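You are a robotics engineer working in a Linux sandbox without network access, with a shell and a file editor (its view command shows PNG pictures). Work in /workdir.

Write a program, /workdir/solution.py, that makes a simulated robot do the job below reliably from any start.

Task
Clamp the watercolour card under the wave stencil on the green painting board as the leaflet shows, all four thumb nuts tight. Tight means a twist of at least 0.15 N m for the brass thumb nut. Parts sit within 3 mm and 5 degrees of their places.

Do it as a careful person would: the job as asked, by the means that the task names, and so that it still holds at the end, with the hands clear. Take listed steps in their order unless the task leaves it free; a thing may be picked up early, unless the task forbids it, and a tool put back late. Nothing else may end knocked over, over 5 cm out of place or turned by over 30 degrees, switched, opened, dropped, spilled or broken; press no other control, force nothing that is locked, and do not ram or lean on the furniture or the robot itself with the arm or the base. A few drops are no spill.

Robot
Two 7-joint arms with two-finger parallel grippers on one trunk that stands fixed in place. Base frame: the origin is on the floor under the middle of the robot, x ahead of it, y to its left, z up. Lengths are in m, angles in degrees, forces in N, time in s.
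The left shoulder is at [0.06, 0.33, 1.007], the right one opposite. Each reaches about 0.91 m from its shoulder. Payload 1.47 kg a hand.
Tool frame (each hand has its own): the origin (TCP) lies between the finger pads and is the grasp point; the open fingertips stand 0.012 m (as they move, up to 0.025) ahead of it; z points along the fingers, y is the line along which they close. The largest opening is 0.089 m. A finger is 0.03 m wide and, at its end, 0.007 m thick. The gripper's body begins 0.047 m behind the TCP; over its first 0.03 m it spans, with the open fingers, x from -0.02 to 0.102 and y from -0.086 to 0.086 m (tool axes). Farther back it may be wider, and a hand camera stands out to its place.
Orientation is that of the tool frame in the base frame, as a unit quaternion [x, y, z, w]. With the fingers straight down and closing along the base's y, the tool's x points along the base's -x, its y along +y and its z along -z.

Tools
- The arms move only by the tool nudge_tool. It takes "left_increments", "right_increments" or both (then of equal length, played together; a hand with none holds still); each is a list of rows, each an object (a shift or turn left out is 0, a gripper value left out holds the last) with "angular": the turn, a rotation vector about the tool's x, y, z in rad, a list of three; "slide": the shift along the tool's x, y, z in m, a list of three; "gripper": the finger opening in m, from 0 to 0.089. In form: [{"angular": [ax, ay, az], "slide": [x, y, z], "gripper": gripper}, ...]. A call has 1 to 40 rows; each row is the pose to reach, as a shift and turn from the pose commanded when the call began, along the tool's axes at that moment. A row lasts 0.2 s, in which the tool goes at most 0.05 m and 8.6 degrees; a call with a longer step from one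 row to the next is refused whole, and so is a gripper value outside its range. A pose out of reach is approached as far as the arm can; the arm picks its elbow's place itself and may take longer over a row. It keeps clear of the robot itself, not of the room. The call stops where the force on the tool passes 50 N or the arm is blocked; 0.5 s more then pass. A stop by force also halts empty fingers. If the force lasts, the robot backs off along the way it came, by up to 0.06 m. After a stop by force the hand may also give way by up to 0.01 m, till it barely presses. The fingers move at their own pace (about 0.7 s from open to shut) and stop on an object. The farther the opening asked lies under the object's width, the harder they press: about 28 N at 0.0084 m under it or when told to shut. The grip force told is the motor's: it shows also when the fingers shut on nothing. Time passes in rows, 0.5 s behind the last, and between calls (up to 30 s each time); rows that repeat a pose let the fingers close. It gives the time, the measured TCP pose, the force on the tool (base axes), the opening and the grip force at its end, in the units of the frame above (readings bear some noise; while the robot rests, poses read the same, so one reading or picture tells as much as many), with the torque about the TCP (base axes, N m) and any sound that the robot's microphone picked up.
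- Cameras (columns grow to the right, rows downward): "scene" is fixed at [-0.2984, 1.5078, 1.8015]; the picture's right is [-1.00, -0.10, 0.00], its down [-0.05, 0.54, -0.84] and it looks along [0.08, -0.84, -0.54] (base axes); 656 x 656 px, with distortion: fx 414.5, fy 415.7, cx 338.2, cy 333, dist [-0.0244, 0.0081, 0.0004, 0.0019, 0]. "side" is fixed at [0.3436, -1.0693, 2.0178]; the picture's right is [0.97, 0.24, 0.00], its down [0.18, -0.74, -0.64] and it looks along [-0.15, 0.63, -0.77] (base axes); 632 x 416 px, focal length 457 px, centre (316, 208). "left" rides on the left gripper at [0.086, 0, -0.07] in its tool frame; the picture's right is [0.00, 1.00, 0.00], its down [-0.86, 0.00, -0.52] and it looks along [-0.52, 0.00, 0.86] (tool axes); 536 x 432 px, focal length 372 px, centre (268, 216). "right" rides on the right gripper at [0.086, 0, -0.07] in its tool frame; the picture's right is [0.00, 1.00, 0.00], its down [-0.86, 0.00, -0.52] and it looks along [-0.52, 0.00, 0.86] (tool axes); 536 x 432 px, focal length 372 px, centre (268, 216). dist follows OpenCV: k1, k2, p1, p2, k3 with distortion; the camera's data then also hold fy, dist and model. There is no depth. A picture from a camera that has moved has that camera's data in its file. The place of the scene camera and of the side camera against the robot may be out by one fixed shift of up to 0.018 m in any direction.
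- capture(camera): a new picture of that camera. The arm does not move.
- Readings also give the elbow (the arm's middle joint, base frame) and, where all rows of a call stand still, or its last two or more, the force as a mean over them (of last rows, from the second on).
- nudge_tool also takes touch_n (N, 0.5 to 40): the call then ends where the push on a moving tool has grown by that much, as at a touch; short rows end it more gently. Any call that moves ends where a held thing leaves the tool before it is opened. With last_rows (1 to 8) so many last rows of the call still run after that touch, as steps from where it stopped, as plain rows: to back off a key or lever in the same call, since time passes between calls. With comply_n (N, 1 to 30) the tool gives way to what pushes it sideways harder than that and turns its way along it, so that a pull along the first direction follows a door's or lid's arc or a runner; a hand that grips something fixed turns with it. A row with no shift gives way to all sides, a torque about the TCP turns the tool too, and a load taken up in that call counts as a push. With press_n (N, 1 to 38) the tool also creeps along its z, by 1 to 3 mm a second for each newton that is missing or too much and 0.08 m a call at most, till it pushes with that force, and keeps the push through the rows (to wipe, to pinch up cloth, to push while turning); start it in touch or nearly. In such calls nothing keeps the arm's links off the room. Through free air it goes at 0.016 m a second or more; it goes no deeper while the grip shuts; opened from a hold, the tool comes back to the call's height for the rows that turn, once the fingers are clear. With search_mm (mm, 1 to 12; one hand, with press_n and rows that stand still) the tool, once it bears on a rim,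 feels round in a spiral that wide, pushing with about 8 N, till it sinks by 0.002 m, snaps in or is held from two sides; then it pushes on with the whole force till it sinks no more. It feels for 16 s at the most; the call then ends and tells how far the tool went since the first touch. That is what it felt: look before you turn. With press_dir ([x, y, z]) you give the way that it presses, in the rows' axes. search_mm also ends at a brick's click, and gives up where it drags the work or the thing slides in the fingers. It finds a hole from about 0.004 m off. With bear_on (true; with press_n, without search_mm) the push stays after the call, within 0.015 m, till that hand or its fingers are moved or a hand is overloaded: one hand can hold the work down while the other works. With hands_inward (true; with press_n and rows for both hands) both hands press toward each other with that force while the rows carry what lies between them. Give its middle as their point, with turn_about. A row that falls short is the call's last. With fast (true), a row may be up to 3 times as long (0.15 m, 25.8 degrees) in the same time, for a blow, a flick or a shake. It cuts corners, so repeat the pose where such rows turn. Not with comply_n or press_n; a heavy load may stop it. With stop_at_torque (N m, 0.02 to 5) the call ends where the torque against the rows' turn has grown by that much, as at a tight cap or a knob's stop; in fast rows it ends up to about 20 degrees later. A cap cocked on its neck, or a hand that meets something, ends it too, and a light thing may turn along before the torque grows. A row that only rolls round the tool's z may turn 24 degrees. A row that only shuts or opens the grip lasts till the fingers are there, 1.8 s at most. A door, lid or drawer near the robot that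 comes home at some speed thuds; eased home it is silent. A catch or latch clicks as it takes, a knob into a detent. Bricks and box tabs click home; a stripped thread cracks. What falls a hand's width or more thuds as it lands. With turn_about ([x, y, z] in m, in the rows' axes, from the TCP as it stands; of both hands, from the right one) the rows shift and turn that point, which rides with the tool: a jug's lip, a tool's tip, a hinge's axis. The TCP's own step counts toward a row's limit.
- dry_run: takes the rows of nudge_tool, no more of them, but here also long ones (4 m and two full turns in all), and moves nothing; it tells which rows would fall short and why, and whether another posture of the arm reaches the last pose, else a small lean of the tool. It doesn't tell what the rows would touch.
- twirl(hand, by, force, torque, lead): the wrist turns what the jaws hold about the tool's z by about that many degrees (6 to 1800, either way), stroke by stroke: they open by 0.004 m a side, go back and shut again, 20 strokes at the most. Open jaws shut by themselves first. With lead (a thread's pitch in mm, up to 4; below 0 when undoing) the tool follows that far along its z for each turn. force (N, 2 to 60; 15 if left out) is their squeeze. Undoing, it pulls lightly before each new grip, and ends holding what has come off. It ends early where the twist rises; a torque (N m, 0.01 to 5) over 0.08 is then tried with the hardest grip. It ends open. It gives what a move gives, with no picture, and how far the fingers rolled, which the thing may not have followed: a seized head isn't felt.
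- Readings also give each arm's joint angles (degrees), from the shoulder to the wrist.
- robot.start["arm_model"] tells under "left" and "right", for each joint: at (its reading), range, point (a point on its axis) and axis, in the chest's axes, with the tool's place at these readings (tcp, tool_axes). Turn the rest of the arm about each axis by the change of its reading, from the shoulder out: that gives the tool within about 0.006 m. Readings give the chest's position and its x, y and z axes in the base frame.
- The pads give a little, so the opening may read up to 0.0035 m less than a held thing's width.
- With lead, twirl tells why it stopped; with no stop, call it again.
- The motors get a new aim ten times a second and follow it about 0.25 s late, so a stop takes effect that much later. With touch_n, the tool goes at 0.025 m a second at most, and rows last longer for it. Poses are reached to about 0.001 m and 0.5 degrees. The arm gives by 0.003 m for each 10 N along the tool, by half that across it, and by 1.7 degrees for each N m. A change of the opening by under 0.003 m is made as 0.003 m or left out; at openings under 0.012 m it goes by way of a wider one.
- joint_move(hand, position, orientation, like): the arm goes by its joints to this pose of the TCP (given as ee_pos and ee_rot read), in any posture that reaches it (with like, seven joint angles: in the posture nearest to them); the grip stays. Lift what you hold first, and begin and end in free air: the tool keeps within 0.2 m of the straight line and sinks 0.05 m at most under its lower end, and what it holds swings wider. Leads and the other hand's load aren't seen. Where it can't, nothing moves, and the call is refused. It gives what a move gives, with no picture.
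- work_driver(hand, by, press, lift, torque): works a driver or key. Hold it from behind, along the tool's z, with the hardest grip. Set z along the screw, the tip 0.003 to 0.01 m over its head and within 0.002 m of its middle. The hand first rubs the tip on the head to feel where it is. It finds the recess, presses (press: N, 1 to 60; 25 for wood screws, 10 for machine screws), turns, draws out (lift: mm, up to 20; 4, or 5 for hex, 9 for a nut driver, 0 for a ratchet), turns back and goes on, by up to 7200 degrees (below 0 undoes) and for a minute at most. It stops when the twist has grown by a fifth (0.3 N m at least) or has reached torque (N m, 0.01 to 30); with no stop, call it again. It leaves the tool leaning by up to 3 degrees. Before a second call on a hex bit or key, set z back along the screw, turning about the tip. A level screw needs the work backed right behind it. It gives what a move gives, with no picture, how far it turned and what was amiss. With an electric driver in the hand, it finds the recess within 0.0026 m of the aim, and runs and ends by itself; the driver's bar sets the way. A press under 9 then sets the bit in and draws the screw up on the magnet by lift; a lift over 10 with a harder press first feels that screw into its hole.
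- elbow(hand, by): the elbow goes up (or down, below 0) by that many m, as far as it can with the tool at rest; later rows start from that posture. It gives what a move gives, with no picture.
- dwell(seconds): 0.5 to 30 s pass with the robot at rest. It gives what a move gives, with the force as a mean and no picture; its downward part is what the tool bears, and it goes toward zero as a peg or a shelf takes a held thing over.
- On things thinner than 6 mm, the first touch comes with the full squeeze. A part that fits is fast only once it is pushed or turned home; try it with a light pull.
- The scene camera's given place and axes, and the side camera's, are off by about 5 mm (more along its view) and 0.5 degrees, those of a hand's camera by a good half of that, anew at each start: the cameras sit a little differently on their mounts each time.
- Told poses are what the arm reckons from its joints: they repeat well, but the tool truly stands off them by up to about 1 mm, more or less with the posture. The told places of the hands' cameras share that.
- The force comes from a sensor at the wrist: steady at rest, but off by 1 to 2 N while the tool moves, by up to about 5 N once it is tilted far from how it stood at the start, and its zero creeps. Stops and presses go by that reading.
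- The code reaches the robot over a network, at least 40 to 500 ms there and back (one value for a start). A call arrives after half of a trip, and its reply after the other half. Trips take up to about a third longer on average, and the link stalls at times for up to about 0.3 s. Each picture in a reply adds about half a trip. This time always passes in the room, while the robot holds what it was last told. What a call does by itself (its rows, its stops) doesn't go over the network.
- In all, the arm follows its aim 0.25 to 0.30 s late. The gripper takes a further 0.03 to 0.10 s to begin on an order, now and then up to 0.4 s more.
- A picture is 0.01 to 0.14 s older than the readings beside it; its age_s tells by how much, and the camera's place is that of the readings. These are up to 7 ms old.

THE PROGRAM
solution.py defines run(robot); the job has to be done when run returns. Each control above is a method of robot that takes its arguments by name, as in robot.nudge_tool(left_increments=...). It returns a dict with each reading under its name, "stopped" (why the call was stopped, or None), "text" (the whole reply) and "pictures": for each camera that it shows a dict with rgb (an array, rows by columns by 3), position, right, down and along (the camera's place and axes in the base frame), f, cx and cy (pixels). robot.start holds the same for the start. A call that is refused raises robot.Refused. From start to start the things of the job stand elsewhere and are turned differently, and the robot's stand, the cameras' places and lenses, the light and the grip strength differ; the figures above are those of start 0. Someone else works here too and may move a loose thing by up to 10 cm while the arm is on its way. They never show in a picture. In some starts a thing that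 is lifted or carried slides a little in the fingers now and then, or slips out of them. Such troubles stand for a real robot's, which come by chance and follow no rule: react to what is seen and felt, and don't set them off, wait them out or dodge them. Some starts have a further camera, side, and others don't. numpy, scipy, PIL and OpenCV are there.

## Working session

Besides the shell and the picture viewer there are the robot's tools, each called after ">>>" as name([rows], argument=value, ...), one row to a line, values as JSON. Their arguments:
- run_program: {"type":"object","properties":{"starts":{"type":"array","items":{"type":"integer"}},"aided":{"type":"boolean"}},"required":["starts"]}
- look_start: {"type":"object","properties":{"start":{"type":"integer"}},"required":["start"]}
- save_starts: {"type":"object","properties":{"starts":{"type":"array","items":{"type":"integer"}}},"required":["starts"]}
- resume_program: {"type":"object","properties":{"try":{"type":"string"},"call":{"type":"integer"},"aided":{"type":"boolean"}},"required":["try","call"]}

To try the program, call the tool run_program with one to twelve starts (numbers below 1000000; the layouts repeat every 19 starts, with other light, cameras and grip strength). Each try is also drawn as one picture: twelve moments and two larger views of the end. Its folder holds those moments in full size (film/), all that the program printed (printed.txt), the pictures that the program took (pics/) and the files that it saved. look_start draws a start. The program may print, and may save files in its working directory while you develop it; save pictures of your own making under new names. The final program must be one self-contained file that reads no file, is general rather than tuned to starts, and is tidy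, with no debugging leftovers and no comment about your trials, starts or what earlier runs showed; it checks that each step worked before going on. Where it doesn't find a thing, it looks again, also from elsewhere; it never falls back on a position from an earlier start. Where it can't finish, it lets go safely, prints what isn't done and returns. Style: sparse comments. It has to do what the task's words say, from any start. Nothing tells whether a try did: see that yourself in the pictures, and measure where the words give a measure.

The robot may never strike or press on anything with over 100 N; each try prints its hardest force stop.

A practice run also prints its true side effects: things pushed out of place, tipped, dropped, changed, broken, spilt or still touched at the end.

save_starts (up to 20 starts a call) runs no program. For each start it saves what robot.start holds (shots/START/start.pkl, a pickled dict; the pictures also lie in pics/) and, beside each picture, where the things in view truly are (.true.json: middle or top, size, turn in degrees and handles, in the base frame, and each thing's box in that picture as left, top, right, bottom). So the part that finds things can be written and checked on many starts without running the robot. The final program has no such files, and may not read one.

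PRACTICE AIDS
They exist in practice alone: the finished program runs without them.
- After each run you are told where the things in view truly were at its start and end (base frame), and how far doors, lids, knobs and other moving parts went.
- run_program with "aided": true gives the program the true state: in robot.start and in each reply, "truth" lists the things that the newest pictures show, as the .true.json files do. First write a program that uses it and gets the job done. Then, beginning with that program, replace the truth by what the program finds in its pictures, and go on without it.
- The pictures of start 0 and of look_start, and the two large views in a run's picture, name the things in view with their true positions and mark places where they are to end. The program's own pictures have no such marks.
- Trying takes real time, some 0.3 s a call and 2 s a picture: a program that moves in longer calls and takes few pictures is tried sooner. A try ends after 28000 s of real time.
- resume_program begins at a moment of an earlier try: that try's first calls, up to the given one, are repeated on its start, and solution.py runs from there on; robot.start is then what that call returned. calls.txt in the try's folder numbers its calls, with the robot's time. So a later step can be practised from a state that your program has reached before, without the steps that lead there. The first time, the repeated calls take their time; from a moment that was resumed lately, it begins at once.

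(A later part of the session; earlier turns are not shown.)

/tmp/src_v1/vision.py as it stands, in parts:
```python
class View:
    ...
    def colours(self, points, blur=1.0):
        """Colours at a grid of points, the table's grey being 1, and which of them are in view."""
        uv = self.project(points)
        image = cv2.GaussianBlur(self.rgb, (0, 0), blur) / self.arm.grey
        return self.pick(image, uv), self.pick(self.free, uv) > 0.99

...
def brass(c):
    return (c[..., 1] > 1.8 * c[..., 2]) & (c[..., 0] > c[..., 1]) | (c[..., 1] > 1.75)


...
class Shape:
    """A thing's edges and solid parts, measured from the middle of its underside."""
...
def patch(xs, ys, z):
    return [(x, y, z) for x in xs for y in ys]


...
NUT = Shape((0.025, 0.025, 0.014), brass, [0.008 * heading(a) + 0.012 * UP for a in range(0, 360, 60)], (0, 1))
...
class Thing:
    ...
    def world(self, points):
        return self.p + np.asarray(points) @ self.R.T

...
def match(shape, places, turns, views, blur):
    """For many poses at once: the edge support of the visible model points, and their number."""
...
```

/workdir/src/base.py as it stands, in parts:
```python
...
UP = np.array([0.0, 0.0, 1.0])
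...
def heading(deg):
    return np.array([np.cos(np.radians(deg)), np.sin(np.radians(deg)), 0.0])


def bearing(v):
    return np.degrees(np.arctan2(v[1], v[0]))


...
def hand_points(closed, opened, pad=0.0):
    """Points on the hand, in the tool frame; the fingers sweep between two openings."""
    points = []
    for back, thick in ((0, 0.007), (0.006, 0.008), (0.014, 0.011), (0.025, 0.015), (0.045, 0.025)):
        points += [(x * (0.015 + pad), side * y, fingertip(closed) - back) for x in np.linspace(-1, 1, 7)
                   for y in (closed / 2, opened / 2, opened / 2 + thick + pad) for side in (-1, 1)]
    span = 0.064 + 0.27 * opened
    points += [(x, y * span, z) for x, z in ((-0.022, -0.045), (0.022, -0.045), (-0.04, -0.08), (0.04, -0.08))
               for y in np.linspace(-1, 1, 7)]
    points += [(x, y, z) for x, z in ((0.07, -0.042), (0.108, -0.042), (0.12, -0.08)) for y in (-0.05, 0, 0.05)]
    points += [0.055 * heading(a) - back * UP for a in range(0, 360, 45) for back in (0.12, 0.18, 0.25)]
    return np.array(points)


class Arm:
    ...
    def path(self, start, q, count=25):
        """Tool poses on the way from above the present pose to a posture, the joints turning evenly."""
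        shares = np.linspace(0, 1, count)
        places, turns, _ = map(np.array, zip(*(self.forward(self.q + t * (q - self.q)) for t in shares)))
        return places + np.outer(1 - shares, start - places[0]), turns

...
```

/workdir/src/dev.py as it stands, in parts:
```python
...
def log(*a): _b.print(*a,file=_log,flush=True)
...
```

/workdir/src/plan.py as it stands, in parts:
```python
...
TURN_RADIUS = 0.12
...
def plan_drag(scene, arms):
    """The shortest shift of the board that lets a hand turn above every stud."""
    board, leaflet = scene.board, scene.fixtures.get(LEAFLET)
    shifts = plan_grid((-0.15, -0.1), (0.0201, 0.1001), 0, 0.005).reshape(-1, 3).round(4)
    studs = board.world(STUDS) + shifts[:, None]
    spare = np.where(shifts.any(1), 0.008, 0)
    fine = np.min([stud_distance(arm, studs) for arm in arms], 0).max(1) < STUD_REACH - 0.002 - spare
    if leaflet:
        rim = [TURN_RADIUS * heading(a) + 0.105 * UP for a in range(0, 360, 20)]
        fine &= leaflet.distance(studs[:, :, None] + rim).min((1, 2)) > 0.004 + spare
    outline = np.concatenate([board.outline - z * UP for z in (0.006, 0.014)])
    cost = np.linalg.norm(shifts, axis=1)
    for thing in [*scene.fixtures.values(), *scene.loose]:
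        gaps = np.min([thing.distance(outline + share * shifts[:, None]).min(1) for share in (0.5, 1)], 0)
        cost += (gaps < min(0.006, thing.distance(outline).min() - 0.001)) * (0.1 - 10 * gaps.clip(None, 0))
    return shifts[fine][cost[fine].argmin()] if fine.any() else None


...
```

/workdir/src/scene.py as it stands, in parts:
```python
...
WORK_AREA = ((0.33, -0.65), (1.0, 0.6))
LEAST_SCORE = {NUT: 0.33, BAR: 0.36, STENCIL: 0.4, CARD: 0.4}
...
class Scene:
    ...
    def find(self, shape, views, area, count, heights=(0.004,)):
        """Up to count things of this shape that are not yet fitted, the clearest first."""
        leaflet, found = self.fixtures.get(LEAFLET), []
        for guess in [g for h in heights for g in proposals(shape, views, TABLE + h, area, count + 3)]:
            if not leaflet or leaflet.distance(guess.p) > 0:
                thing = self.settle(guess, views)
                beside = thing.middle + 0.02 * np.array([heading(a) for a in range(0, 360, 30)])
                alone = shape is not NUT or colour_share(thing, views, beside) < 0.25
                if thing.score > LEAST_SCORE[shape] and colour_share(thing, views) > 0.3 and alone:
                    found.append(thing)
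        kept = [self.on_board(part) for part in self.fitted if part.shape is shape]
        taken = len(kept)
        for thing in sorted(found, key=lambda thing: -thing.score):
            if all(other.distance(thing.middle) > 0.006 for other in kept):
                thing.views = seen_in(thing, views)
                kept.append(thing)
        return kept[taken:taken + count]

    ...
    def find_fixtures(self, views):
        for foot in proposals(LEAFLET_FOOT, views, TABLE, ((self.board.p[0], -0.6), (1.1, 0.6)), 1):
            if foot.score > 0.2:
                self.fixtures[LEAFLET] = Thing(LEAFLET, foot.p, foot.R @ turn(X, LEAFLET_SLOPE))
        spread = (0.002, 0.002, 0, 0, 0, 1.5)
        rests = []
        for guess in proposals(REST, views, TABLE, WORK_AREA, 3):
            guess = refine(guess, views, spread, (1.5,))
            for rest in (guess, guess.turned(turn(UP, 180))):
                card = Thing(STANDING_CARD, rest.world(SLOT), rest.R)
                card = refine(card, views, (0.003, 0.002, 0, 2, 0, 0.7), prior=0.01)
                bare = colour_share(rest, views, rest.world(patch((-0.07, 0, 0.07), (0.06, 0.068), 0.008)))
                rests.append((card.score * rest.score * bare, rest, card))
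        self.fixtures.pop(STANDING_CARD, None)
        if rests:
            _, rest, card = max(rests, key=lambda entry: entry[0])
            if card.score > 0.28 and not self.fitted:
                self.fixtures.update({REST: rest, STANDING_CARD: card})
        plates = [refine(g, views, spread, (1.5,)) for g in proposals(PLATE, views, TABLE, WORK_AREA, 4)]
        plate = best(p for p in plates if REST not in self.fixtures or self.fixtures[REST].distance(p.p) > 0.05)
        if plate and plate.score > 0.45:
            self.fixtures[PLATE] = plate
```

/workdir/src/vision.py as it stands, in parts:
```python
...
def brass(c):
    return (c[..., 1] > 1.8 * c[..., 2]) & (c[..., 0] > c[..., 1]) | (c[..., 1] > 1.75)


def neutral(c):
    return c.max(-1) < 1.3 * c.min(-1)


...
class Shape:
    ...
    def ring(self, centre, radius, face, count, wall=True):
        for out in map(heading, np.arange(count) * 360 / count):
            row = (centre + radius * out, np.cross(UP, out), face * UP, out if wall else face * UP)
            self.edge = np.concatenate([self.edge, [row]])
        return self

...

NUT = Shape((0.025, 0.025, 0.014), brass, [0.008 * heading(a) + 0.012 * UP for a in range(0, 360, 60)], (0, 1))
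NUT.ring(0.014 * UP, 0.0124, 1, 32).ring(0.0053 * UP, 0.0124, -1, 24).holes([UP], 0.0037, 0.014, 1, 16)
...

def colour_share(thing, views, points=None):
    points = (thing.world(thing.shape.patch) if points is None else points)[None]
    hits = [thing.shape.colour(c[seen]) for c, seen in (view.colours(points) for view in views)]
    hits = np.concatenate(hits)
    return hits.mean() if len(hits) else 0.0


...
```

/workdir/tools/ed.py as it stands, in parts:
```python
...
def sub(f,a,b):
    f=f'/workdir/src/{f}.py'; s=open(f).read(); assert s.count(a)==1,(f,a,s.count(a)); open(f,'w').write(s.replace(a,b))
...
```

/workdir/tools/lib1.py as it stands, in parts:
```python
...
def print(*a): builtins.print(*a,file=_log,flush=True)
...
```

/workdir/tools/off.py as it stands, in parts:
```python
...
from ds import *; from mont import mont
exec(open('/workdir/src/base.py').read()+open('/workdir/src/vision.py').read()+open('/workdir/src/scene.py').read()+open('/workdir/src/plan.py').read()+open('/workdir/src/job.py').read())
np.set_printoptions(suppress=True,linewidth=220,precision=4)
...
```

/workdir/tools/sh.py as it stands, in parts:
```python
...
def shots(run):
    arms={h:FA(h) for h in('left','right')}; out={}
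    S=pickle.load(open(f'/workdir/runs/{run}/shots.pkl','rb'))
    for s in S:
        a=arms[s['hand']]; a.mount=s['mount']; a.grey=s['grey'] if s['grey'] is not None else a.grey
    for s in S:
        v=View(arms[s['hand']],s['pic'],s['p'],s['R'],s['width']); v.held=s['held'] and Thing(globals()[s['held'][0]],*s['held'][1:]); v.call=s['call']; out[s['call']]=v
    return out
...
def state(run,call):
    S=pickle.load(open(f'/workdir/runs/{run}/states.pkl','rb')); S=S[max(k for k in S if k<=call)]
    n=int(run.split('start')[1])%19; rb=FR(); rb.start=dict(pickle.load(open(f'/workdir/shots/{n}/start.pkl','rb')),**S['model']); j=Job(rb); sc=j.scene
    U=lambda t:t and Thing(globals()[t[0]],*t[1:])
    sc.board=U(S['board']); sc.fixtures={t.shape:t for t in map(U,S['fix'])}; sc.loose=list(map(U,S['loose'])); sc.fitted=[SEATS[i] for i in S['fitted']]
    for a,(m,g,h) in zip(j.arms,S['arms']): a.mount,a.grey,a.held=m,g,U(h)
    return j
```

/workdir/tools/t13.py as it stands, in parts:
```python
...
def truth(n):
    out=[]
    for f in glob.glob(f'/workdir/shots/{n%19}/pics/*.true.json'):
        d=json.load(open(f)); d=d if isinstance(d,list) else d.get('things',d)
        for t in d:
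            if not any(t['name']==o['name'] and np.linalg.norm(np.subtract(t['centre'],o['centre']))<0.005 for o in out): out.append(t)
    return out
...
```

View /workdir/view/a.png

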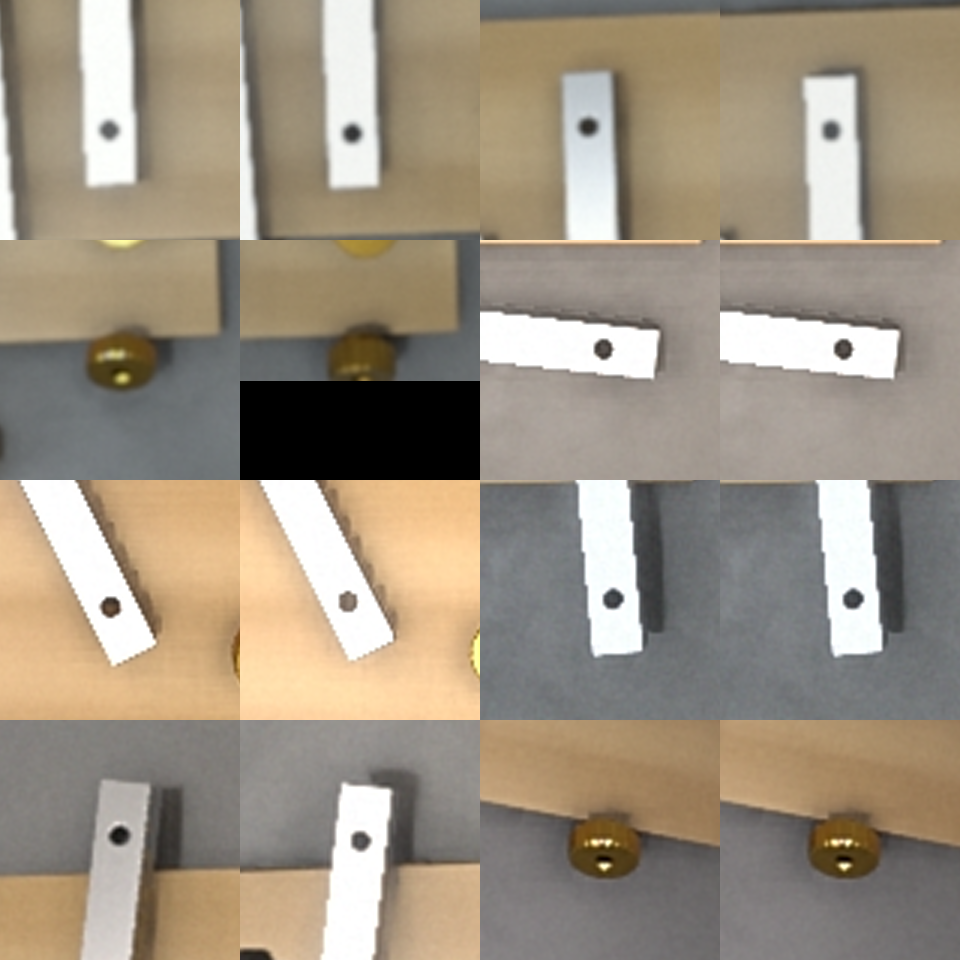

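```bash
cd /workdir; cat > /tmp/a.py <<'E'
import sys,re; sys.path.insert(0,'/workdir/tools')
from sh import *
rows=[l.split() for l in open('/tmp/n.txt')]
by={}
for l in open('/tmp/n.txt'):
    m=re.match(r'(\S+) (\S+) \[(.*?)\] t(\d+) g\S+ s(\S+)',l)
    if float(m[5])>0.27 and float(m[5])<0.6: by.setdefault(m[1],[]).append((m[2],np.array(m[3].split(),float)/1e3,int(m[4]),float(m[5])))
disc=np.array([r*heading(a) for r in (0.002,0.005) for a in range(0,360,45)])
res=[]
for run,L in by.items():
    V=list(shots(run).values())[:9]
    for lab,p,t,s in L:
        C=[];Bs=[];sp=[]
        for v in V:
            c,seen=v.colours((p+disc)[None],0.6)
            if seen.all(): C.append(c[seen]); sp.append(np.ptp(np.log(c[seen].sum(-1))))
            c,seen=v.colours((p+0.02*np.array([heading(a) for a in range(0,360,30)]))[None]); Bs.append(c[seen])
        if not C: continue
        C=np.concatenate(C); Bs=np.concatenate(Bs); st=lambda c:((c[:,1]>1.8*c[:,2])&(c[:,0]>c[:,1])).mean()
        m=np.median(C,0)
        if st(C)>0.3: res.append(f"{lab} {run[4:]} {(p*1e3).round()} t{t} s{s} strict {st(C):.2f} bes {st(Bs):.2f} G {m[1]:.2f} G/R {m[1]/m[0]:.2f} B/G {m[2]/m[1]:.2f} spread {np.max(sp):.2f} {np.median(sp):.2f}")
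print('\n'.join(sorted(res)))
E
python3 /tmp/a.py | cut -c1-150 | awk 'NR%2==0 || /TRUE/'
```

```text
FALSE start13 [ 776. -609.  750.] t46 s0.32 strict 1.00 bes 0.17 G 1.53 G/R 0.79 B/G 0.09 spread 0.06 0.05
FALSE start57 [ 779. -555.  751.] t30 s0.31 strict 1.00 bes 0.21 G 1.40 G/R 0.80 B/G 0.10 spread 0.04 0.03
FALSE start59 [ 780. -607.  750.] t45 s0.32 strict 1.00 bes 0.17 G 1.40 G/R 0.80 B/G 0.08 spread 0.04 0.04
FALSE start60 [ 829. -504.  750.] t36 s0.3 strict 1.00 bes 0.26 G 1.53 G/R 0.80 B/G 0.10 spread 0.06 0.04
FALSE start61 [ 779. -505.  749.] t46 s0.31 strict 1.00 bes 0.17 G 1.45 G/R 0.81 B/G 0.10 spread 0.03 0.03
FALSE start63 [ 766. -552.  747.] t0 s0.28 strict 1.00 bes 0.17 G 1.43 G/R 0.83 B/G 0.17 spread 0.03 0.02
FALSE start64 [ 867. -605.  747.] t0 s0.33 strict 1.00 bes 0.17 G 1.61 G/R 0.79 B/G 0.06 spread 0.02 0.02
FALSE start65 [ 763. -556.  750.] t32 s0.31 strict 1.00 bes 0.25 G 1.41 G/R 0.79 B/G 0.07 spread 0.08 0.07
FALSE start66 [ 766. -554.  747.] t0 s0.28 strict 1.00 bes 0.17 G 1.42 G/R 0.79 B/G 0.09 spread 0.03 0.03
FALSE start67 [ 779. -556.  750.] t41 s0.31 strict 1.00 bes 0.17 G 1.39 G/R 0.78 B/G 0.09 spread 0.03 0.03
FALSE start68 [ 781. -454.  750.] t33 s0.3 strict 1.00 bes 0.19 G 1.56 G/R 0.83 B/G 0.13 spread 0.06 0.06
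FALSE start69 [ 780. -557.  750.] t40 s0.31 strict 1.00 bes 0.17 G 1.48 G/R 0.79 B/G 0.07 spread 0.05 0.05
FALSE start70 [ 780. -607.  751.] t46 s0.32 strict 1.00 bes 0.17 G 1.44 G/R 0.79 B/G 0.10 spread 0.04 0.03
FALSE start71 [ 779. -554.  751.] t33 s0.33 strict 1.00 bes 0.21 G 1.41 G/R 0.83 B/G 0.13 spread 0.06 0.04
FALSE start72 [ 778. -558.  750.] t40 s0.33 strict 1.00 bes 0.17 G 1.41 G/R 0.80 B/G 0.06 spread 0.06 0.05
FALSE start73 [ 775. -558.  749.] t48 s0.32 strict 1.00 bes 0.12 G 1.46 G/R 0.80 B/G 0.10 spread 0.03 0.03
FALSE start74 [ 779. -506.  749.] t52 s0.34 strict 1.00 bes 0.17 G 1.52 G/R 0.80 B/G 0.07 spread 0.04 0.04
FALSE start75 [ 780. -604.  750.] t43 s0.32 strict 1.00 bes 0.17 G 1.44 G/R 0.79 B/G 0.08 spread 0.06 0.06
TRUE start57 [ 503. -260.  752.] t43 s0.38 strict 0.75 bes 0.00 G 0.87 G/R 0.80 B/G 0.46 spread 1.48 1.48
TRUE start57 [ 708. -265.  749.] t39 s0.46 strict 0.97 bes 0.00 G 0.68 G/R 0.76 B/G 0.35 spread 2.20 0.92
TRUE start58 [ 518. -375.  751.] t61 s0.37 strict 0.91 bes 0.00 G 0.72 G/R 0.77 B/G 0.39 spread 1.24 0.82
TRUE start58 [ 520. -375.  751.] t15 s0.39 strict 0.84 bes 0.00 G 0.74 G/R 0.76 B/G 0.36 spread 1.25 0.81
TRUE start64 [ 658. -379.  751.] t48 s0.44 strict 1.00 bes 0.00 G 0.68 G/R 0.74 B/G 0.33 spread 1.85 1.70
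TRUE start64 [ 808. -208.  747.] t13 s0.57 strict 1.00 bes 0.00 G 0.73 G/R 0.78 B/G 0.34 spread 2.80 2.35
TRUE start66 [ 500. -269.  752.] t45 s0.39 strict 0.98 bes 0.00 G 0.72 G/R 0.75 B/G 0.33 spread 0.80 0.76
TRUE start67 [ 846. -253.  747.] t0 s0.58 strict 1.00 bes 0.00 G 0.60 G/R 0.72 B/G 0.35 spread 2.58 2.33
TRUE start69 [ 635. -225.  755.] t0 s0.55 strict 0.75 bes 0.00 G 1.02 G/R 0.77 B/G 0.43 spread 2.46 2.33
TRUE start71 [ 691. -276.  750.] t42 s0.47 strict 1.00 bes 0.00 G 0.68 G/R 0.76 B/G 0.35 spread 1.35 0.69
TRUE start72 [ 613. -120.  750.] t51 s0.42 strict 0.92 bes 0.00 G 0.52 G/R 0.83 B/G 0.31 spread 1.60 1.49
TRUE start72 [ 665. -192.  755.] t0 s0.58 strict 0.81 bes 0.00 G 1.02 G/R 0.80 B/G 0.43 spread 2.74 2.07
TRUE start75 [ 627. -362.  750.] t39 s0.43 strict 1.00 bes 0.00 G 0.65 G/R 0.76 B/G 0.35 spread 2.07 0.83
```

```bash
cd /workdir; cat tools/ed.py; python3 - <<'E'
import sys; sys.path.insert(0,'tools')
from ed import *
sub('src/vision.py','''    return (c[..., 1] > 1.8 * c[..., 2]) & (c[..., 0] > c[..., 1]) | (c[..., 1] > 1.75)
''','''    return (c[..., 1] > 1.8 * c[..., 2]) & (c[..., 0] > c[..., 1])


def gleaming(c):
    return brass(c) | (c[..., 1] > 1.4)
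''')
sub('src/vision.py','NUT = Shape((0.025, 0.025, 0.014), brass, [0.008 * heading(a) + 0.012 * UP for a in range(0, 360, 60)], (0, 1))','NUT = Shape((0.025, 0.025, 0.014), gleaming, circle(0.008, 6) + 0.012 * UP, (0, 1))')
sub('src/base.py','''def bearing(v):''','''def circle(radius, count):
    return radius * np.array([heading(a) for a in np.arange(count) * 360 / count])


def bearing(v):''')
sub('src/base.py','''    points += [0.055 * heading(a) - back * UP for a in range(0, 360, 45) for back in (0.12, 0.18, 0.25)]
''','''    points += [point - back * UP for point in circle(0.055, 8) for back in (0.12, 0.18, 0.25)]
''')
sub('src/vision.py','for out in map(heading, np.arange(count) * 360 / count):','for out in circle(1, count):')
sub('src/plan.py','rim = [TURN_RADIUS * heading(a) + 0.105 * UP for a in range(0, 360, 20)]','rim = circle(TURN_RADIUS, 18) + 0.105 * UP')
sub('src/vision.py','''def colour_share(thing, views, points=None):
    points = (thing.world(thing.shape.patch) if points is None else points)[None]
    hits = [thing.shape.colour(c[seen]) for c, seen in (view.colours(points) for view in views)]
    hits = np.concatenate(hits)
    return hits.mean() if len(hits) else 0.0
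''','''def samples(points, views):
    return [colours[seen] for colours, seen in (view.colours(points[None]) for view in views)]


def share(colour, points, views):
    hits = colour(np.concatenate(samples(points, views)))
    return hits.mean() if len(hits) else 0.0


def colour_share(thing, views):
    return share(thing.shape.colour, thing.world(thing.shape.patch), views)


def passes_for_nut(nut, views):
    """Brass is mottled, unlike paint; a faint outline must also hold the only brass about."""
    core = nut.middle + np.vstack([circle(0.002, 8), circle(0.005, 8)])
    mottled = any(len(c) and c.sum(1).max() > 1.35 * c.sum(1).min() for c in samples(core, views))
    alone = share(brass, core, views) > 0.5 and share(brass, nut.middle + circle(0.02, 12), views) < 0.1
    return mottled and (nut.score > 0.5 or alone)
''')
sub('src/scene.py','''                beside = thing.middle + 0.02 * np.array([heading(a) for a in range(0, 360, 30)])
                alone = shape is not NUT or colour_share(thing, views, beside) < 0.25
                if thing.score > LEAST_SCORE[shape] and colour_share(thing, views) > 0.3 and alone:
                    found.append(thing)
''','''                if thing.score > LEAST_SCORE[shape] and colour_share(thing, views) > 0.3:
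                    if shape is not NUT or passes_for_nut(thing, views):
                        found.append(thing)
''')
sub('src/scene.py','area, count + 3)]','area, 2 * count + 4)]')
sub('src/scene.py','bare = colour_share(rest, views, rest.world(patch((-0.07, 0, 0.07), (0.06, 0.068), 0.008)))','bare = share(wood, rest.world(patch((-0.07, 0, 0.07), (0.06, 0.068), 0.008)), views)')
E
grep -n "\bshare\b" src/*.py | grep -v "def share\|share(" | cut -c1-140
for s in "72 170 330" "74 270 380"; do set -- $s; echo == $1; SKIP='= follow.*\]$\|raise_elbow\|= plan_grasp' tools/lg 022_start$1 $2 $3 150| grep -v "LEAF\|REST\|PLATE\|^ <BOARD\|^ <NUT" | head -50; done
```

```text
import re
def sub(f,a,b):
    f=f'/workdir/src/{f}.py'; s=open(f).read(); assert s.count(a)==1,(f,a,s.count(a)); open(f,'w').write(s.replace(a,b))
def put(f,name,text,after=None):
    """replace (or insert after `after`) a def"""
    f=f'/workdir/src/{f}.py'; s=open(f).read(); text=text.strip('\n')+'\n'
    m=re.search(r'^( *)def %s\(.*?\n(?=\n*(?:\1\S|\S)|\n*\Z)'%(after or name),s,re.S|re.M) if 0 else None
    L=s.split('\n'); i=[k for k,l in enumerate(L) if re.match(r' *def %s\('%(after or name),l)]; assert len(i)==1,(name,i); i=i[0]
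    ind=len(L[i])-len(L[i].lstrip()); j=i+1
    while j<len(L) and (not L[j].strip() or len(L[j])-len(L[j].lstrip())>ind): j+=1
    while not L[j-1].strip(): j-=1
    new=text.rstrip('\n').split('\n') if text.strip() else []
    gap=['']*(1 if ind else 2)
    L=L[:j]+gap+new+L[j:] if after else (L[:i]+new+L[j:] if new else L[:i-len(gap)]+L[j:])
    open(f,'w').write('\n'.join(L))
src/base.py:43:def swivel(a, b, share=1.0):
src/base.py:44:    """The shortest turn from direction a to direction b, or a share of it."""
src/base.py:46:    return turn(axis, share * np.degrees(np.arctan2(np.linalg.norm(axis), a @ b)))
src/job.py:370:        arm.rows([{"slide": (share * shift).tolist(), "angular": (share * spin).tolist()} for share in shares], press_n=3)
src/plan.py:150:    for yaw, share in product(yaws, (0, 0.3, 0.6)):
src/plan.py:152:        R = swivel(R[:, 2], -UP, share) @ R
src/plan.py:178:        gaps = np.min([thing.distance(outline + share * shifts[:, None]).min(1) for share in (0.5, 1)], 0)
== 72
176#80 = rows [touch_n] left [698.4 251.4 840. ] R(y83 t0) F[-0.2 -0.7 -0.3] w39.7 J3 10 J7 -85 
 truth stiff watercol [0.699, 0.252, 0.806] 27.0 90
 truth wave stencil [0.581, 0.267, 0.767] -97.0 0
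 truth stencil rest [0.608, 0.263, 0.754] -97.0 0
 truth stiff watercol [0.699, 0.252, 0.807] -175.0 90
181#83 = rows [] left [698. 251. 909.7] R(y83 t0) F[-0.4 -0.5 -0.3] w0.0 J3 11 J7 -86 r4 the held thing left the tool; the comman 
181#83 ! take_card Lost line 1007
181#83 > survey ()
 <STANDING_CARD [697.2 250.6 752. ] y-96.9 t1.7 s0.43>
 <STENCIL [579.8 266.3 756.1] y83.1 t0.2 s0.77>
 <BAR [ 640.9 -330.3 740. ] y92.8 t0.0 s0.78>
 <BAR [ 495. -165.5 745.7] y151.6 t7.5 s0.66>
232#118 > take_card ()
276#124 = rows [touch_n] left [698.4 250.6 840.3] R(y83 t0) F[-0.2 -0.5 0.3] w40.3 J3 30 J7 -77 
 truth stiff watercol [0.698, 0.252, 0.831] -173.0 90
 truth wave stencil [0.58, 0.267, 0.767] -97.0 0
 truth stiff watercol [0.698, 0.252, 0.876] 169.0 90
281#127 > lay_card (left)
 truth stiff watercol [0.673, 0.092, 0.937] -145.0 90
 truth stiff watercol [0.662, 0.057, 0.952] 93.0 90
 truth stiff watercol [0.661, 0.058, 0.95] -112.0 90
290#132 = refit_board <BOARD [651.3 26.8 740. ] y95.4 t0.0 s0.81>
 truth stiff watercol [0.656, 0.015, 0.841] -84.0 138
 truth stiff watercol [0.656, 0.014, 0.843] -84.0 138
 truth stiff watercol [0.655, 0.014, 0.8] -85.0 138
 truth stiff watercol [0.655, 0.014, 0.794] -85.0 138
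300#136 = rows [touch_n] left [650.5 39.9 816.8] R(y5 t48) F[-1.3 -0.5 2. ] w1.9 J3 2 J7 152 
 truth stiff watercol [0.653, 0.022, 0.777] -85.0 158
 truth stiff watercol [0.652, 0.026, 0.757] -85.0 180
320#146 = refit_board <BOARD [650.8 26.3 740. ] y95.3 t0.0 s0.86>
320#146 = see_card <CARD [-0. -0.4 15.7] y0.0 t0.2 s0.88>
320#146 > fit_part (<STENCIL [ 0. 0. 18.] y0.0 t0.0 s0.00>)
320#146 > pick_up (<STENCIL [579.8 266.3 756.1] y83.1 t0.2 s0.77> <STENCIL [ 0. 0. 18.] y0.0 t0.0 s0.00>)
327#151 = refit_part <STENCIL [579.4 266.4 756.1] y83.1 t0.3 s0.86> 0.86
== 74
274#129 = rows [touch_n] left [594. 310.1 785.4] R(y62 t1) F[ 0.3 -0.1 0.3] w33.9 J3 16 J7 -109 
276#130 = note_hold True <STENCIL [-0.1 -0. 29.4] y149.9 t179.7 s0.84> w16.0
 truth wave stencil [0.594, 0.311, 0.818] -88.0 0
278#132 = refit_held <STENCIL [-0.1 -0. 29.5] y149.8 t179.7 s0.61> pitch -0.0
 truth wave stencil [0.594, 0.311, 0.817] -88.0 0
 truth wave stencil [0.662, 0.094, 0.795] -87.0 2
 truth wave stencil [0.661, 0.095, 0.796] -87.0 2
283#136 = refit_held <STENCIL [-1.7 -1.7 30.4] y152.1 t178.3 s0.43> pitch 1.7
 truth wave stencil [0.661, 0.094, 0.783] -85.0 1
 truth green painting [0.661, 0.095, 0.759] 95.0 0
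 truth stiff watercol [0.661, 0.095, 0.757] -85.0 180
 truth wave stencil [0.66, 0.094, 0.782] -85.0 1
286#138 = line_up ([658.8 93.9 788.5] R(y67 t2)) left [659.4 94.2 812. ] R(y67 t1) F[ 5.6 -0.1 -0.9] w15.7 J3 18 J7 -84 
286#138 > lower_over_studs (left <STENCIL [ 0. 0. 18.] y0.0 t0.0 s0.00> [658.8 93.9 788.5] R(y67 t2) 0)
 truth wave stencil [0.66, 0.093, 0.77] -85.0 1
290#139 = rows [touch_n] left [659.2 93.4 800.3] R(y67 t2) F[ 3.9 -0.5 0.2] w15.7 J3 18 J7 -84 r16 TOUCH
 truth wave stencil [0.66, 0.094, 0.769] -85.0 0
293#140 = rows [press_n, press_dir] left [659.6 93.2 798.7] R(y67 t2) F[3.2 0.8 4.8] w15.7 J3 18 J7 -84 
 truth green painting [0.659, 0.095, 0.759] 95.0 0
 truth stiff watercol [0.66, 0.095, 0.757] -85.0 180
 truth wave stencil [0.657, 0.093, 0.794] -85.0 0
294#141 ! fit_part Lost line 1420
294#141 > survey ()
 truth wave stencil [0.657, 0.093, 0.795] -85.0 0
 truth wave stencil [0.402, 0.502, 1.048] -85.0 0
 truth wave stencil [0.4, 0.5, 1.051] -85.0 0
 truth wave stencil [0.4, 0.501, 1.051] -85.0 0
 <BAR [ 669.7 -262.2 748. ] y96.4 t0.0 s0.66>
 <BAR [537.7 -81. 745.3] y95.4 t25.5 s0.46>
321#160 > fit_part (<STENCIL [ 0. 0. 18.] y0.0 t0.0 s0.00>)
 truth wave stencil [0.657, 0.19, 0.786] -86.0 5
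361#164 = rows [] left [660.4 151.1 863.9] R(y67 t2) F[ 0.4 -0.4 0.2] w0.0 J3 16 J7 -91 r17 the held thing left the tool; the comma 
361#164 ! line_up Lost line 1007
361#164 ! fit_part Lost line 1007
361#164 > survey ()Traceback (most recent call last):
  File "<stdin>", line 3, in <module>
  File "/workdir/tools/ed.py", line 3, in sub
    f=f'/workdir/src/{f}.py'; s=open(f).read(); assert s.count(a)==1,(f,a,s.count(a)); open(f,'w').write(s.replace(a,b))
                                ~~~~^^^
FileNotFoundError: [Errno 2] No such file or directory: '/workdir/src/src/vision.py.py'
```

```bash
cd /workdir; python3 - <<'E'
import sys; sys.path.insert(0,'tools')
from ed import *
sub('vision','''    return (c[..., 1] > 1.8 * c[..., 2]) & (c[..., 0] > c[..., 1]) | (c[..., 1] > 1.75)
''','''    return (c[..., 1] > 1.8 * c[..., 2]) & (c[..., 0] > c[..., 1])


def gleaming(c):
    return brass(c) | (c[..., 1] > 1.4)
''')
sub('vision','NUT = Shape((0.025, 0.025, 0.014), brass, [0.008 * heading(a) + 0.012 * UP for a in range(0, 360, 60)], (0, 1))','NUT = Shape((0.025, 0.025, 0.014), gleaming, circle(0.008, 6) + 0.012 * UP, (0, 1))')
sub('base','''def bearing(v):''','''def circle(radius, count):
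    return radius * np.array([heading(a) for a in np.arange(count) * 360 / count])


def bearing(v):''')
sub('base','''    points += [0.055 * heading(a) - back * UP for a in range(0, 360, 45) for back in (0.12, 0.18, 0.25)]
''','''    points += [point - back * UP for point in circle(0.055, 8) for back in (0.12, 0.18, 0.25)]
''')
sub('vision','for out in map(heading, np.arange(count) * 360 / count):','for out in circle(1, count):')
sub('plan','rim = [TURN_RADIUS * heading(a) + 0.105 * UP for a in range(0, 360, 20)]','rim = circle(TURN_RADIUS, 18) + 0.105 * UP')
sub('vision','''def colour_share(thing, views, points=None):
    points = (thing.world(thing.shape.patch) if points is None else points)[None]
    hits = [thing.shape.colour(c[seen]) for c, seen in (view.colours(points) for view in views)]
    hits = np.concatenate(hits)
    return hits.mean() if len(hits) else 0.0
''','''def samples(points, views):
    return [colours[seen] for colours, seen in (view.colours(points[None]) for view in views)]


def fraction(colour, points, views):
    hits = colour(np.concatenate(samples(points, views)))
    return hits.mean() if len(hits) else 0.0


def colour_share(thing, views):
    return fraction(thing.shape.colour, thing.world(thing.shape.patch), views)


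def passes_for_nut(nut, views):
    """Brass is mottled, unlike paint; a faint outline must also hold the only brass about."""
    core = nut.middle + np.vstack([circle(0.002, 8), circle(0.005, 8)])
    mottled = any(len(c) and c.sum(1).max() > 1.35 * c.sum(1).min() for c in samples(core, views))
    alone = fraction(brass, core, views) > 0.5 and fraction(brass, nut.middle + circle(0.02, 12), views) < 0.1
    return mottled and (nut.score > 0.5 or alone)
''')
sub('scene','''                beside = thing.middle + 0.02 * np.array([heading(a) for a in range(0, 360, 30)])
                alone = shape is not NUT or colour_share(thing, views, beside) < 0.25
                if thing.score > LEAST_SCORE[shape] and colour_share(thing, views) > 0.3 and alone:
                    found.append(thing)
''','''                if thing.score > LEAST_SCORE[shape] and colour_share(thing, views) > 0.3:
                    if shape is not NUT or passes_for_nut(thing, views):
                        found.append(thing)
''')
sub('scene','area, count + 3)]','area, 2 * count + 4)]')
sub('scene','bare = colour_share(rest, views, rest.world(patch((-0.07, 0, 0.07), (0.06, 0.068), 0.008)))','bare = fraction(wood, rest.world(patch((-0.07, 0, 0.07), (0.06, 0.068), 0.008)), views)')
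E
cat > tools/t14.py <<'E'
import sys; sys.path.insert(0,'/workdir/tools')
from t13 import *
for run in sys.argv[1:]:
    V=shots(run); n=int(run.split('start')[1]); j=state(run,90); sc=j.scene; sc.loose=[]; sc.fitted=[]
    views=list(V.values())[:9]; nuts=[t for t in truth(n) if 'nut' in t['name']]
    t0=time.time(); F=sc.find(NUT,views,WORK_AREA,6) ; 
    print(run,len(F),' '.join('%.0fmm/s%.2f'%(1e3*min(np.linalg.norm(t.middle-x['centre']) for x in nuts),t.score) for t in F),'%.0fs'%(time.time()-t0),flush=True)
E
(python3 tools/t14.py $(ls runs | grep '^020') 019_start13 $(ls runs | grep '^021') > /tmp/n1.txt & python3 tools/t14.py $(ls runs | grep '^022') > /tmp/n2.txt; wait); cat /tmp/n1.txt /tmp/n2.txt;  SKIP='= follow.*\]$\|raise_elbow\|= plan_grasp' tools/lg 022_start74 361 600 150| grep -v "LEAF\|REST\|PLATE\|^ <BOARD\|^ <NUT" | head -50
```

```text
020_start57 4 0mm/s0.65 0mm/s0.62 2mm/s0.46 1mm/s0.37 19s
020_start58 4 1mm/s0.72 1mm/s0.68 1mm/s0.68 2mm/s0.39 15s
020_start59 4 1mm/s0.70 3mm/s0.65 0mm/s0.65 1mm/s0.61 16s
020_start60 4 1mm/s0.69 1mm/s0.67 0mm/s0.66 1mm/s0.63 17s
020_start61 4 0mm/s0.71 1mm/s0.66 0mm/s0.61 0mm/s0.60 17s
020_start62 4 1mm/s0.69 2mm/s0.67 1mm/s0.64 2mm/s0.63 14s
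020_start63 4 2mm/s0.70 2mm/s0.68 1mm/s0.65 2mm/s0.61 13s
020_start64 4 1mm/s0.68 0mm/s0.66 2mm/s0.57 1mm/s0.44 20s
019_start13 4 3mm/s0.72 4mm/s0.71 3mm/s0.69 3mm/s0.66 15s
021_start58 4 2mm/s0.72 1mm/s0.68 2mm/s0.67 3mm/s0.37 18s
021_start62 4 1mm/s0.72 2mm/s0.71 1mm/s0.63 2mm/s0.63 13s
021_start65 4 3mm/s0.67 2mm/s0.66 3mm/s0.63 3mm/s0.58 19s
021_start66 4 3mm/s0.69 3mm/s0.68 2mm/s0.67 3mm/s0.40 18s
021_start67 4 2mm/s0.69 3mm/s0.66 2mm/s0.58 2mm/s0.56 16s
021_start68 4 4mm/s0.64 5mm/s0.61 5mm/s0.61 5mm/s0.50 17s
022_start58 4 1mm/s0.72 0mm/s0.70 1mm/s0.68 5mm/s0.37 16s
022_start65 4 1mm/s0.66 1mm/s0.64 1mm/s0.63 1mm/s0.60 16s
022_start66 4 0mm/s0.70 1mm/s0.69 1mm/s0.66 1mm/s0.39 17s
022_start67 4 1mm/s0.68 1mm/s0.65 0mm/s0.60 0mm/s0.58 17s
022_start68 4 1mm/s0.67 1mm/s0.65 1mm/s0.64 1mm/s0.63 17s
022_start69 4 1mm/s0.64 1mm/s0.62 1mm/s0.61 1mm/s0.55 15s
022_start70 4 1mm/s0.71 1mm/s0.71 1mm/s0.70 1mm/s0.66 13s
022_start71 4 1mm/s0.66 0mm/s0.63 1mm/s0.61 1mm/s0.47 14s
022_start72 4 1mm/s0.64 1mm/s0.64 0mm/s0.58 2mm/s0.42 16s
022_start73 4 1mm/s0.69 1mm/s0.67 1mm/s0.67 1mm/s0.65 16s
022_start74 4 1mm/s0.71 1mm/s0.69 1mm/s0.67 0mm/s0.64 23s
022_start75 4 3mm/s0.71 1mm/s0.66 2mm/s0.62 3mm/s0.43 13s
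361#164 = rows [] left [660.4 151.1 863.9] R(y67 t2) F[ 0.4 -0.4 0.2] w0.0 J3 16 J7 -91 r17 the held thing left the tool; the comma 
361#164 ! line_up Lost line 1007
361#164 ! fit_part Lost line 1007
361#164 > survey ()
 <STENCIL [656. 188.7 775.6] y94.4 t5.3 s0.75>
 <BAR [ 669.6 -262.3 748. ] y96.3 t0.0 s0.66>
 <BAR [537.5 -81.8 745.6] y95.4 t28.1 s0.51>
412#202 > fit_part (<STENCIL [ 0. 0. 18.] y0.0 t0.0 s0.00>)
412#202 > pick_up (<STENCIL [656. 188.7 775.6] y94.4 t5.3 s0.75> <STENCIL [ 0. 0. 18.] y0.0 t0.0 s0.00>)
449#207 = refit_part <STENCIL [656. 188.7 775.6] y94.4 t5.4 s0.76> 0.80
458#209 = rows [touch_n] left [656.1 191.2 805.2] R(y109 t6) F[-0.1 -0.2 0.3] w33.9 J3 34 J7 -46 
 truth wave stencil [0.656, 0.19, 0.786] -86.0 5
459#210 = note_hold True <STENCIL [ 0.1 -0. 30.2] y-165.0 t179.9 s0.76> w16.0
 truth wave stencil [0.656, 0.19, 0.836] -86.0 5
461#212 = refit_held <STENCIL [ 0.6 1.4 30.3] y-165.0 t179.6 s0.79> pitch -0.1
 truth wave stencil [0.66, 0.095, 0.807] -85.0 1
 truth wave stencil [0.659, 0.096, 0.806] -85.0 0
465#216 = refit_held <STENCIL [ 0.2 1. 30. ] y-164.9 t179.7 s0.75> pitch -0.3
 truth wave stencil [0.66, 0.095, 0.793] -85.0 0
 truth wave stencil [0.66, 0.095, 0.791] -84.0 1
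468#218 = line_up ([659.7 94.8 788. ] R(y110 t0)) left [659.8 95.3 811.2] R(y111 t1) F[ 0.2 -0.3 -0.3] w16.0 J3 26 J7 -36 
468#218 > lower_over_studs (left <STENCIL [ 0. 0. 18.] y0.0 t0.0 s0.00> [659.7 94.8 788. ] R(y110 t0) 0)
474#219 = rows [touch_n] left [659.9 94.2 788.5] R(y110 t0) F[ 0.3 -0.2 0.9] w16.0 J3 25 J7 -36 r26 TOUCH
 truth wave stencil [0.66, 0.095, 0.769] -85.0 0
486#227 = refit_board <BOARD [658.4 94. 740. ] y95.1 t0.0 s0.82>
486#227 = check_seated <STENCIL [659. 93.8 758.5] y95.2 t0.0 s0.65>
486#227 = plan_drag [-20. 10. 0.]
491#231 = refit_part <STENCIL [659.3 93.3 758.3] y94.9 t0.7 s0.64> 0.64
498#233 = rows [touch_n] left [659.4 92.8 788.2] R(y-100 t1) F[ 0.2 -0.4 0.4] w33.6 J3 -9 J7 97 
499#234 = note_hold True <STENCIL [ 0.3 -0. 30.1] y-15.2 t179.9 s0.64> w16.0
 truth green painting [0.643, 0.102, 0.759] 95.0 0
 truth stiff watercol [0.644, 0.101, 0.757] -85.0 180
 truth wave stencil [0.642, 0.103, 0.771] -85.0 0
501#235 = rows [touch_n] left [641.6 101.6 790.2] R(y-100 t0) F[ 4.9 -2.2 0.5] w16.0 J3 -9 J7 97 
 truth wave stencil [0.642, 0.103, 0.769] -85.0 0
507#240 = refit_board <BOARD [642.2 101.1 740. ] y94.9 t0.0 s0.81>
507#240 > fit_part (<BAR [-68. 0. 20.] y0.0 t0.0 s0.00>)
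507#240 > pick_up (<BAR [ 669.6 -262.3 748. ] y96.3 t0.0 s0.66> <BAR [-68. 0. 20.] y0.0 t0.0 s0.00>)
521#247 = refit_part <BAR [ 670.2 -262.1 748. ] y96.3 t0.0 s0.74> 0.74
532#249 = rows [touch_n] right [ 670.2 -261. 775.5] R(y-174 t0) F[-0.2 0.3 -0.4] w36.0 J3 -8 J7 -4 
 truth clamp bar [0.671, -0.263, 0.753] -84.0 0
533#250 = note_hold True <BAR [-0.6 -0. 27.3] y-90.0 t180.0 s0.74> w17.9
 truth clamp bar [0.67, -0.263, 0.803] -84.0 0
535#252 = refit_held <BAR [ 0.3 -0.2 27.3] y-90.0 t179.9 s0.59> pitch 0.1
 truth clamp bar [0.648, 0.033, 0.8] -85.0 0
 truth clamp bar [0.648, 0.031, 0.8] -85.0 0
539#255 = refit_held <BAR [ 0.8 0.1 28.5] y-89.9 t179.9 s0.70> pitch -0.1
539#255 = refit_board <BOARD [642.4 102.7 740. ] y94.9 t0.0 s0.59>
 truth clamp bar [0.648, 0.034, 0.786] -85.0 0
 truth clamp bar [0.648, 0.035, 0.785] -85.0 0
```

```bash
cd /workdir; python3 - <<'E'
import re,glob,numpy as np
for f in sorted(glob.glob('runs/02[0-2]*/log.txt')):
    base=None; out=[]
    for l in open(f):
        m=re.match(r'(\d+)#(\d+).*= (note_hold True|refit_held) <(\w+) \[(.*?)\] y(\S+) t(\S+) s(\S+)>(?: pitch (\S+))?',l)
        if m:
            p=np.array(m[5].split(),float)
            if m[3][0]=='n': base=p
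            elif np.linalg.norm(p-base)>2.5 or float(m[8])<0.47: out.append(f"{m[1]}#{m[2]} {m[4][:3]} d{(p-base).round(0).astype(int).tolist()} p{m[9]} s{m[8]}")
        if 'left the tool' in l: out.append('SLIP'+l.split()[0])
    if out: print(f[5:16],'; '.join(out))
E
SKIP='= follow.*\]$\|raise_elbow\|= plan_grasp' tools/lg 022_start71 270 306 150
```

```text
020_start57 653#166 NUT d[1, 0, -1] p-41.2 s0.33; 1069#298 NUT d[2, 0, -1] p-2.9 s0.58; 1083#308 NUT d[2, 0, -2] p-3.5 s0.60; 1120#323 NUT d[2, 0, -2] p-2.9 s0.59; 1144#331 NUT d[3, -1, -1] p-3.2 s0.58
020_start58 SLIP139#49
020_start59 170#73 STE d[0, 0, 4] p-1.6 s0.67; 621#204 NUT d[1, 0, -3] p-0.7 s0.50; 662#215 NUT d[2, 0, -4] p-1.9 s0.52; 698#224 NUT d[3, 0, -3] p2.1 s0.55; 700#226 NUT d[2, 0, -3] p2.3 s0.55; 702#228 NUT d[4, 0, -4] p-1.8 s0.52; 704#230 NUT d[4, 0, -3] p1.2 s0.57; 706#232 NUT d[4, 0, -4] p-2.5 s0.51; 756#247 NUT d[3, 0, -5] p-2.3 s0.54; 780#257 NUT d[4, 0, -5] p-3.7 s0.54; 821#268 NUT d[4, 0, -6] p-4.1 s0.54; 862#279 NUT d[4, 0, -6] p-2.8 s0.54; 902#290 NUT d[6, 0, -5] p-1.6 s0.55; 939#299 NUT d[5, 0, -4] p0.6 s0.54; 941#301 NUT d[6, 0, -4] p-3.3 s0.55; 943#303 NUT d[6, -1, -4] p-3.0 s0.56; 946#305 NUT d[6, 0, -3] p0.6 s0.56; 948#307 NUT d[6, 0, -4] p-3.2 s0.55; 998#322 NUT d[5, 0, -5] p-1.6 s0.53; 1019#330 NUT d[6, 0, -5] p-2.0 s0.53; 1060#341 NUT d[6, 0, -5] p-2.3 s0.54; 1101#352 NUT d[5, 0, -6] p-2.2 s0.55; 1142#363 NUT d[5, 0, -6] p-2.0 s0.56; 1178#372 NUT d[6, 0, -6] p-1.3 s0.50; 1181#374 NUT d[5, 0, -5] p-4.4 s0.58; 1183#376 NUT d[4, -1, -5] p-4.2 s0.53; 1186#378 NUT d[5, 0, -5] p-3.8 s0.59; 1188#380 NUT d[5, 0, -5] p-4.1 s0.56; 1235#395 NUT d[4, 0, -6] p-4.1 s0.55; 1259#405 NUT d[3, 0, -6] p-3.4 s0.57; 1299#416 NUT d[3, 0, -6] p-3.9 s0.57; 1340#427 NUT d[4, 0, -6] p-4.5 s0.56; 1382#438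 NUT d[3, 0, -6] p-3.7 s0.57
020_start60 263#119 BAR d[-13, 0, -4] p7.5 s0.38; 266#121 BAR d[-13, 0, -4] p5.8 s0.31; 268#123 BAR d[-14, 0, -4] p5.8 s0.32; 270#125 BAR d[-9, 0, -28] p20.6 s0.34
020_start62 SLIP109#43
020_start63 850#222 NUT d[0, 2, -1] p11.3 s0.44
020_start64 250#109 STE d[-2, 0, -2] p9.9 s0.76; 925#295 NUT d[8, -2, -8] p-44.2 s0.39; 1130#333 NUT d[10, 1, -11] p-58.4 s0.31
022_start58 284#118 STE d[-1, 2, 7] p0.1 s0.63; 399#166 BAR d[2, 0, 2] p-0.7 s0.61; 1069#285 NUT d[0, 0, 0] p-32.7 s0.40
022_start68 834#276 NUT d[-2, 2, -1] p-2.9 s0.61; 863#287 NUT d[-2, 2, -1] p-6.7 s0.64; 996#345 NUT d[-1, 2, -2] p-4.8 s0.61; 1236#397 NUT d[-2, 2, -1] p-2.1 s0.63
022_start71 SLIP305#137; SLIP305#137; 1263#387 NUT d[0, 0, 0] p-20.1 s0.34
022_start72 SLIP181#83; 345#160 STE d[0, 0, 4] p0.3 s0.73; 1159#367 NUT d[0, 0, 0] p-52.8 s0.37; 1197#386 NUT d[3, 0, -1] p-2.1 s0.52
022_start73 234#116 STE d[-2, 1, 0] p-0.5 s0.72
022_start74 283#136 STE d[-2, -2, 1] p1.7 s0.43; SLIP361#164; SLIP361#164
022_start75 1007#293 NUT d[0, 0, 0] p-30.0 s0.42; 1042#313 NUT d[2, 1, 0] p-0.6 s0.53
275#124 = refit_board <BOARD [655.4 39.7 740. ] y83.8 t0.0 s0.79>
275#124 = check_seated <STENCIL [654.9 39. 757.8] y83.7 t0.0 s0.66>
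275#124 > fit_part (<BAR [-68. 0. 20.] y0.0 t0.0 s0.00>)
275#124 > pick_up (<BAR [ 501.5 -283. 748. ] y20.9 t0.0 s0.61> <BAR [-68. 0. 20.] y0.0 t0.0 s0.00>)
290#131 = refit_part <BAR [ 501.2 -282.8 748. ] y21.0 t0.0 s0.78> 0.78
299#133 = rows [touch_n] right [ 501. -283. 775.5] R(y111 t0) F[0.1 0. 0.7] w36.0 J3 8 J7 78 
300#134 = note_hold True <BAR [-0.2 -0. 27.6] y-90.0 t179.8 s0.78> w18.1
 truth clamp bar [0.502, -0.283, 0.803] -159.0 0
302#136 = refit_held <BAR [-0.2 0.3 27.8] y-90.0 t180.0 s0.66> pitch 0.0
 truth clamp bar [0.602, -0.186, 0.763] -140.0 2
305#137 = rows [] right [ 615.5 -150.8 835. ] R(y146 t1) F[-0.1 -0.4 0. ] w0.0 J3 15 J7 57 r7 the held thing left the tool; the comma 
305#137 ! line_up Lost line 1007
305#137 ! fit_part Lost line 1007
305#137 > survey ()
 truth clamp bar [0.602, -0.186, 0.763] -140.0 0
```

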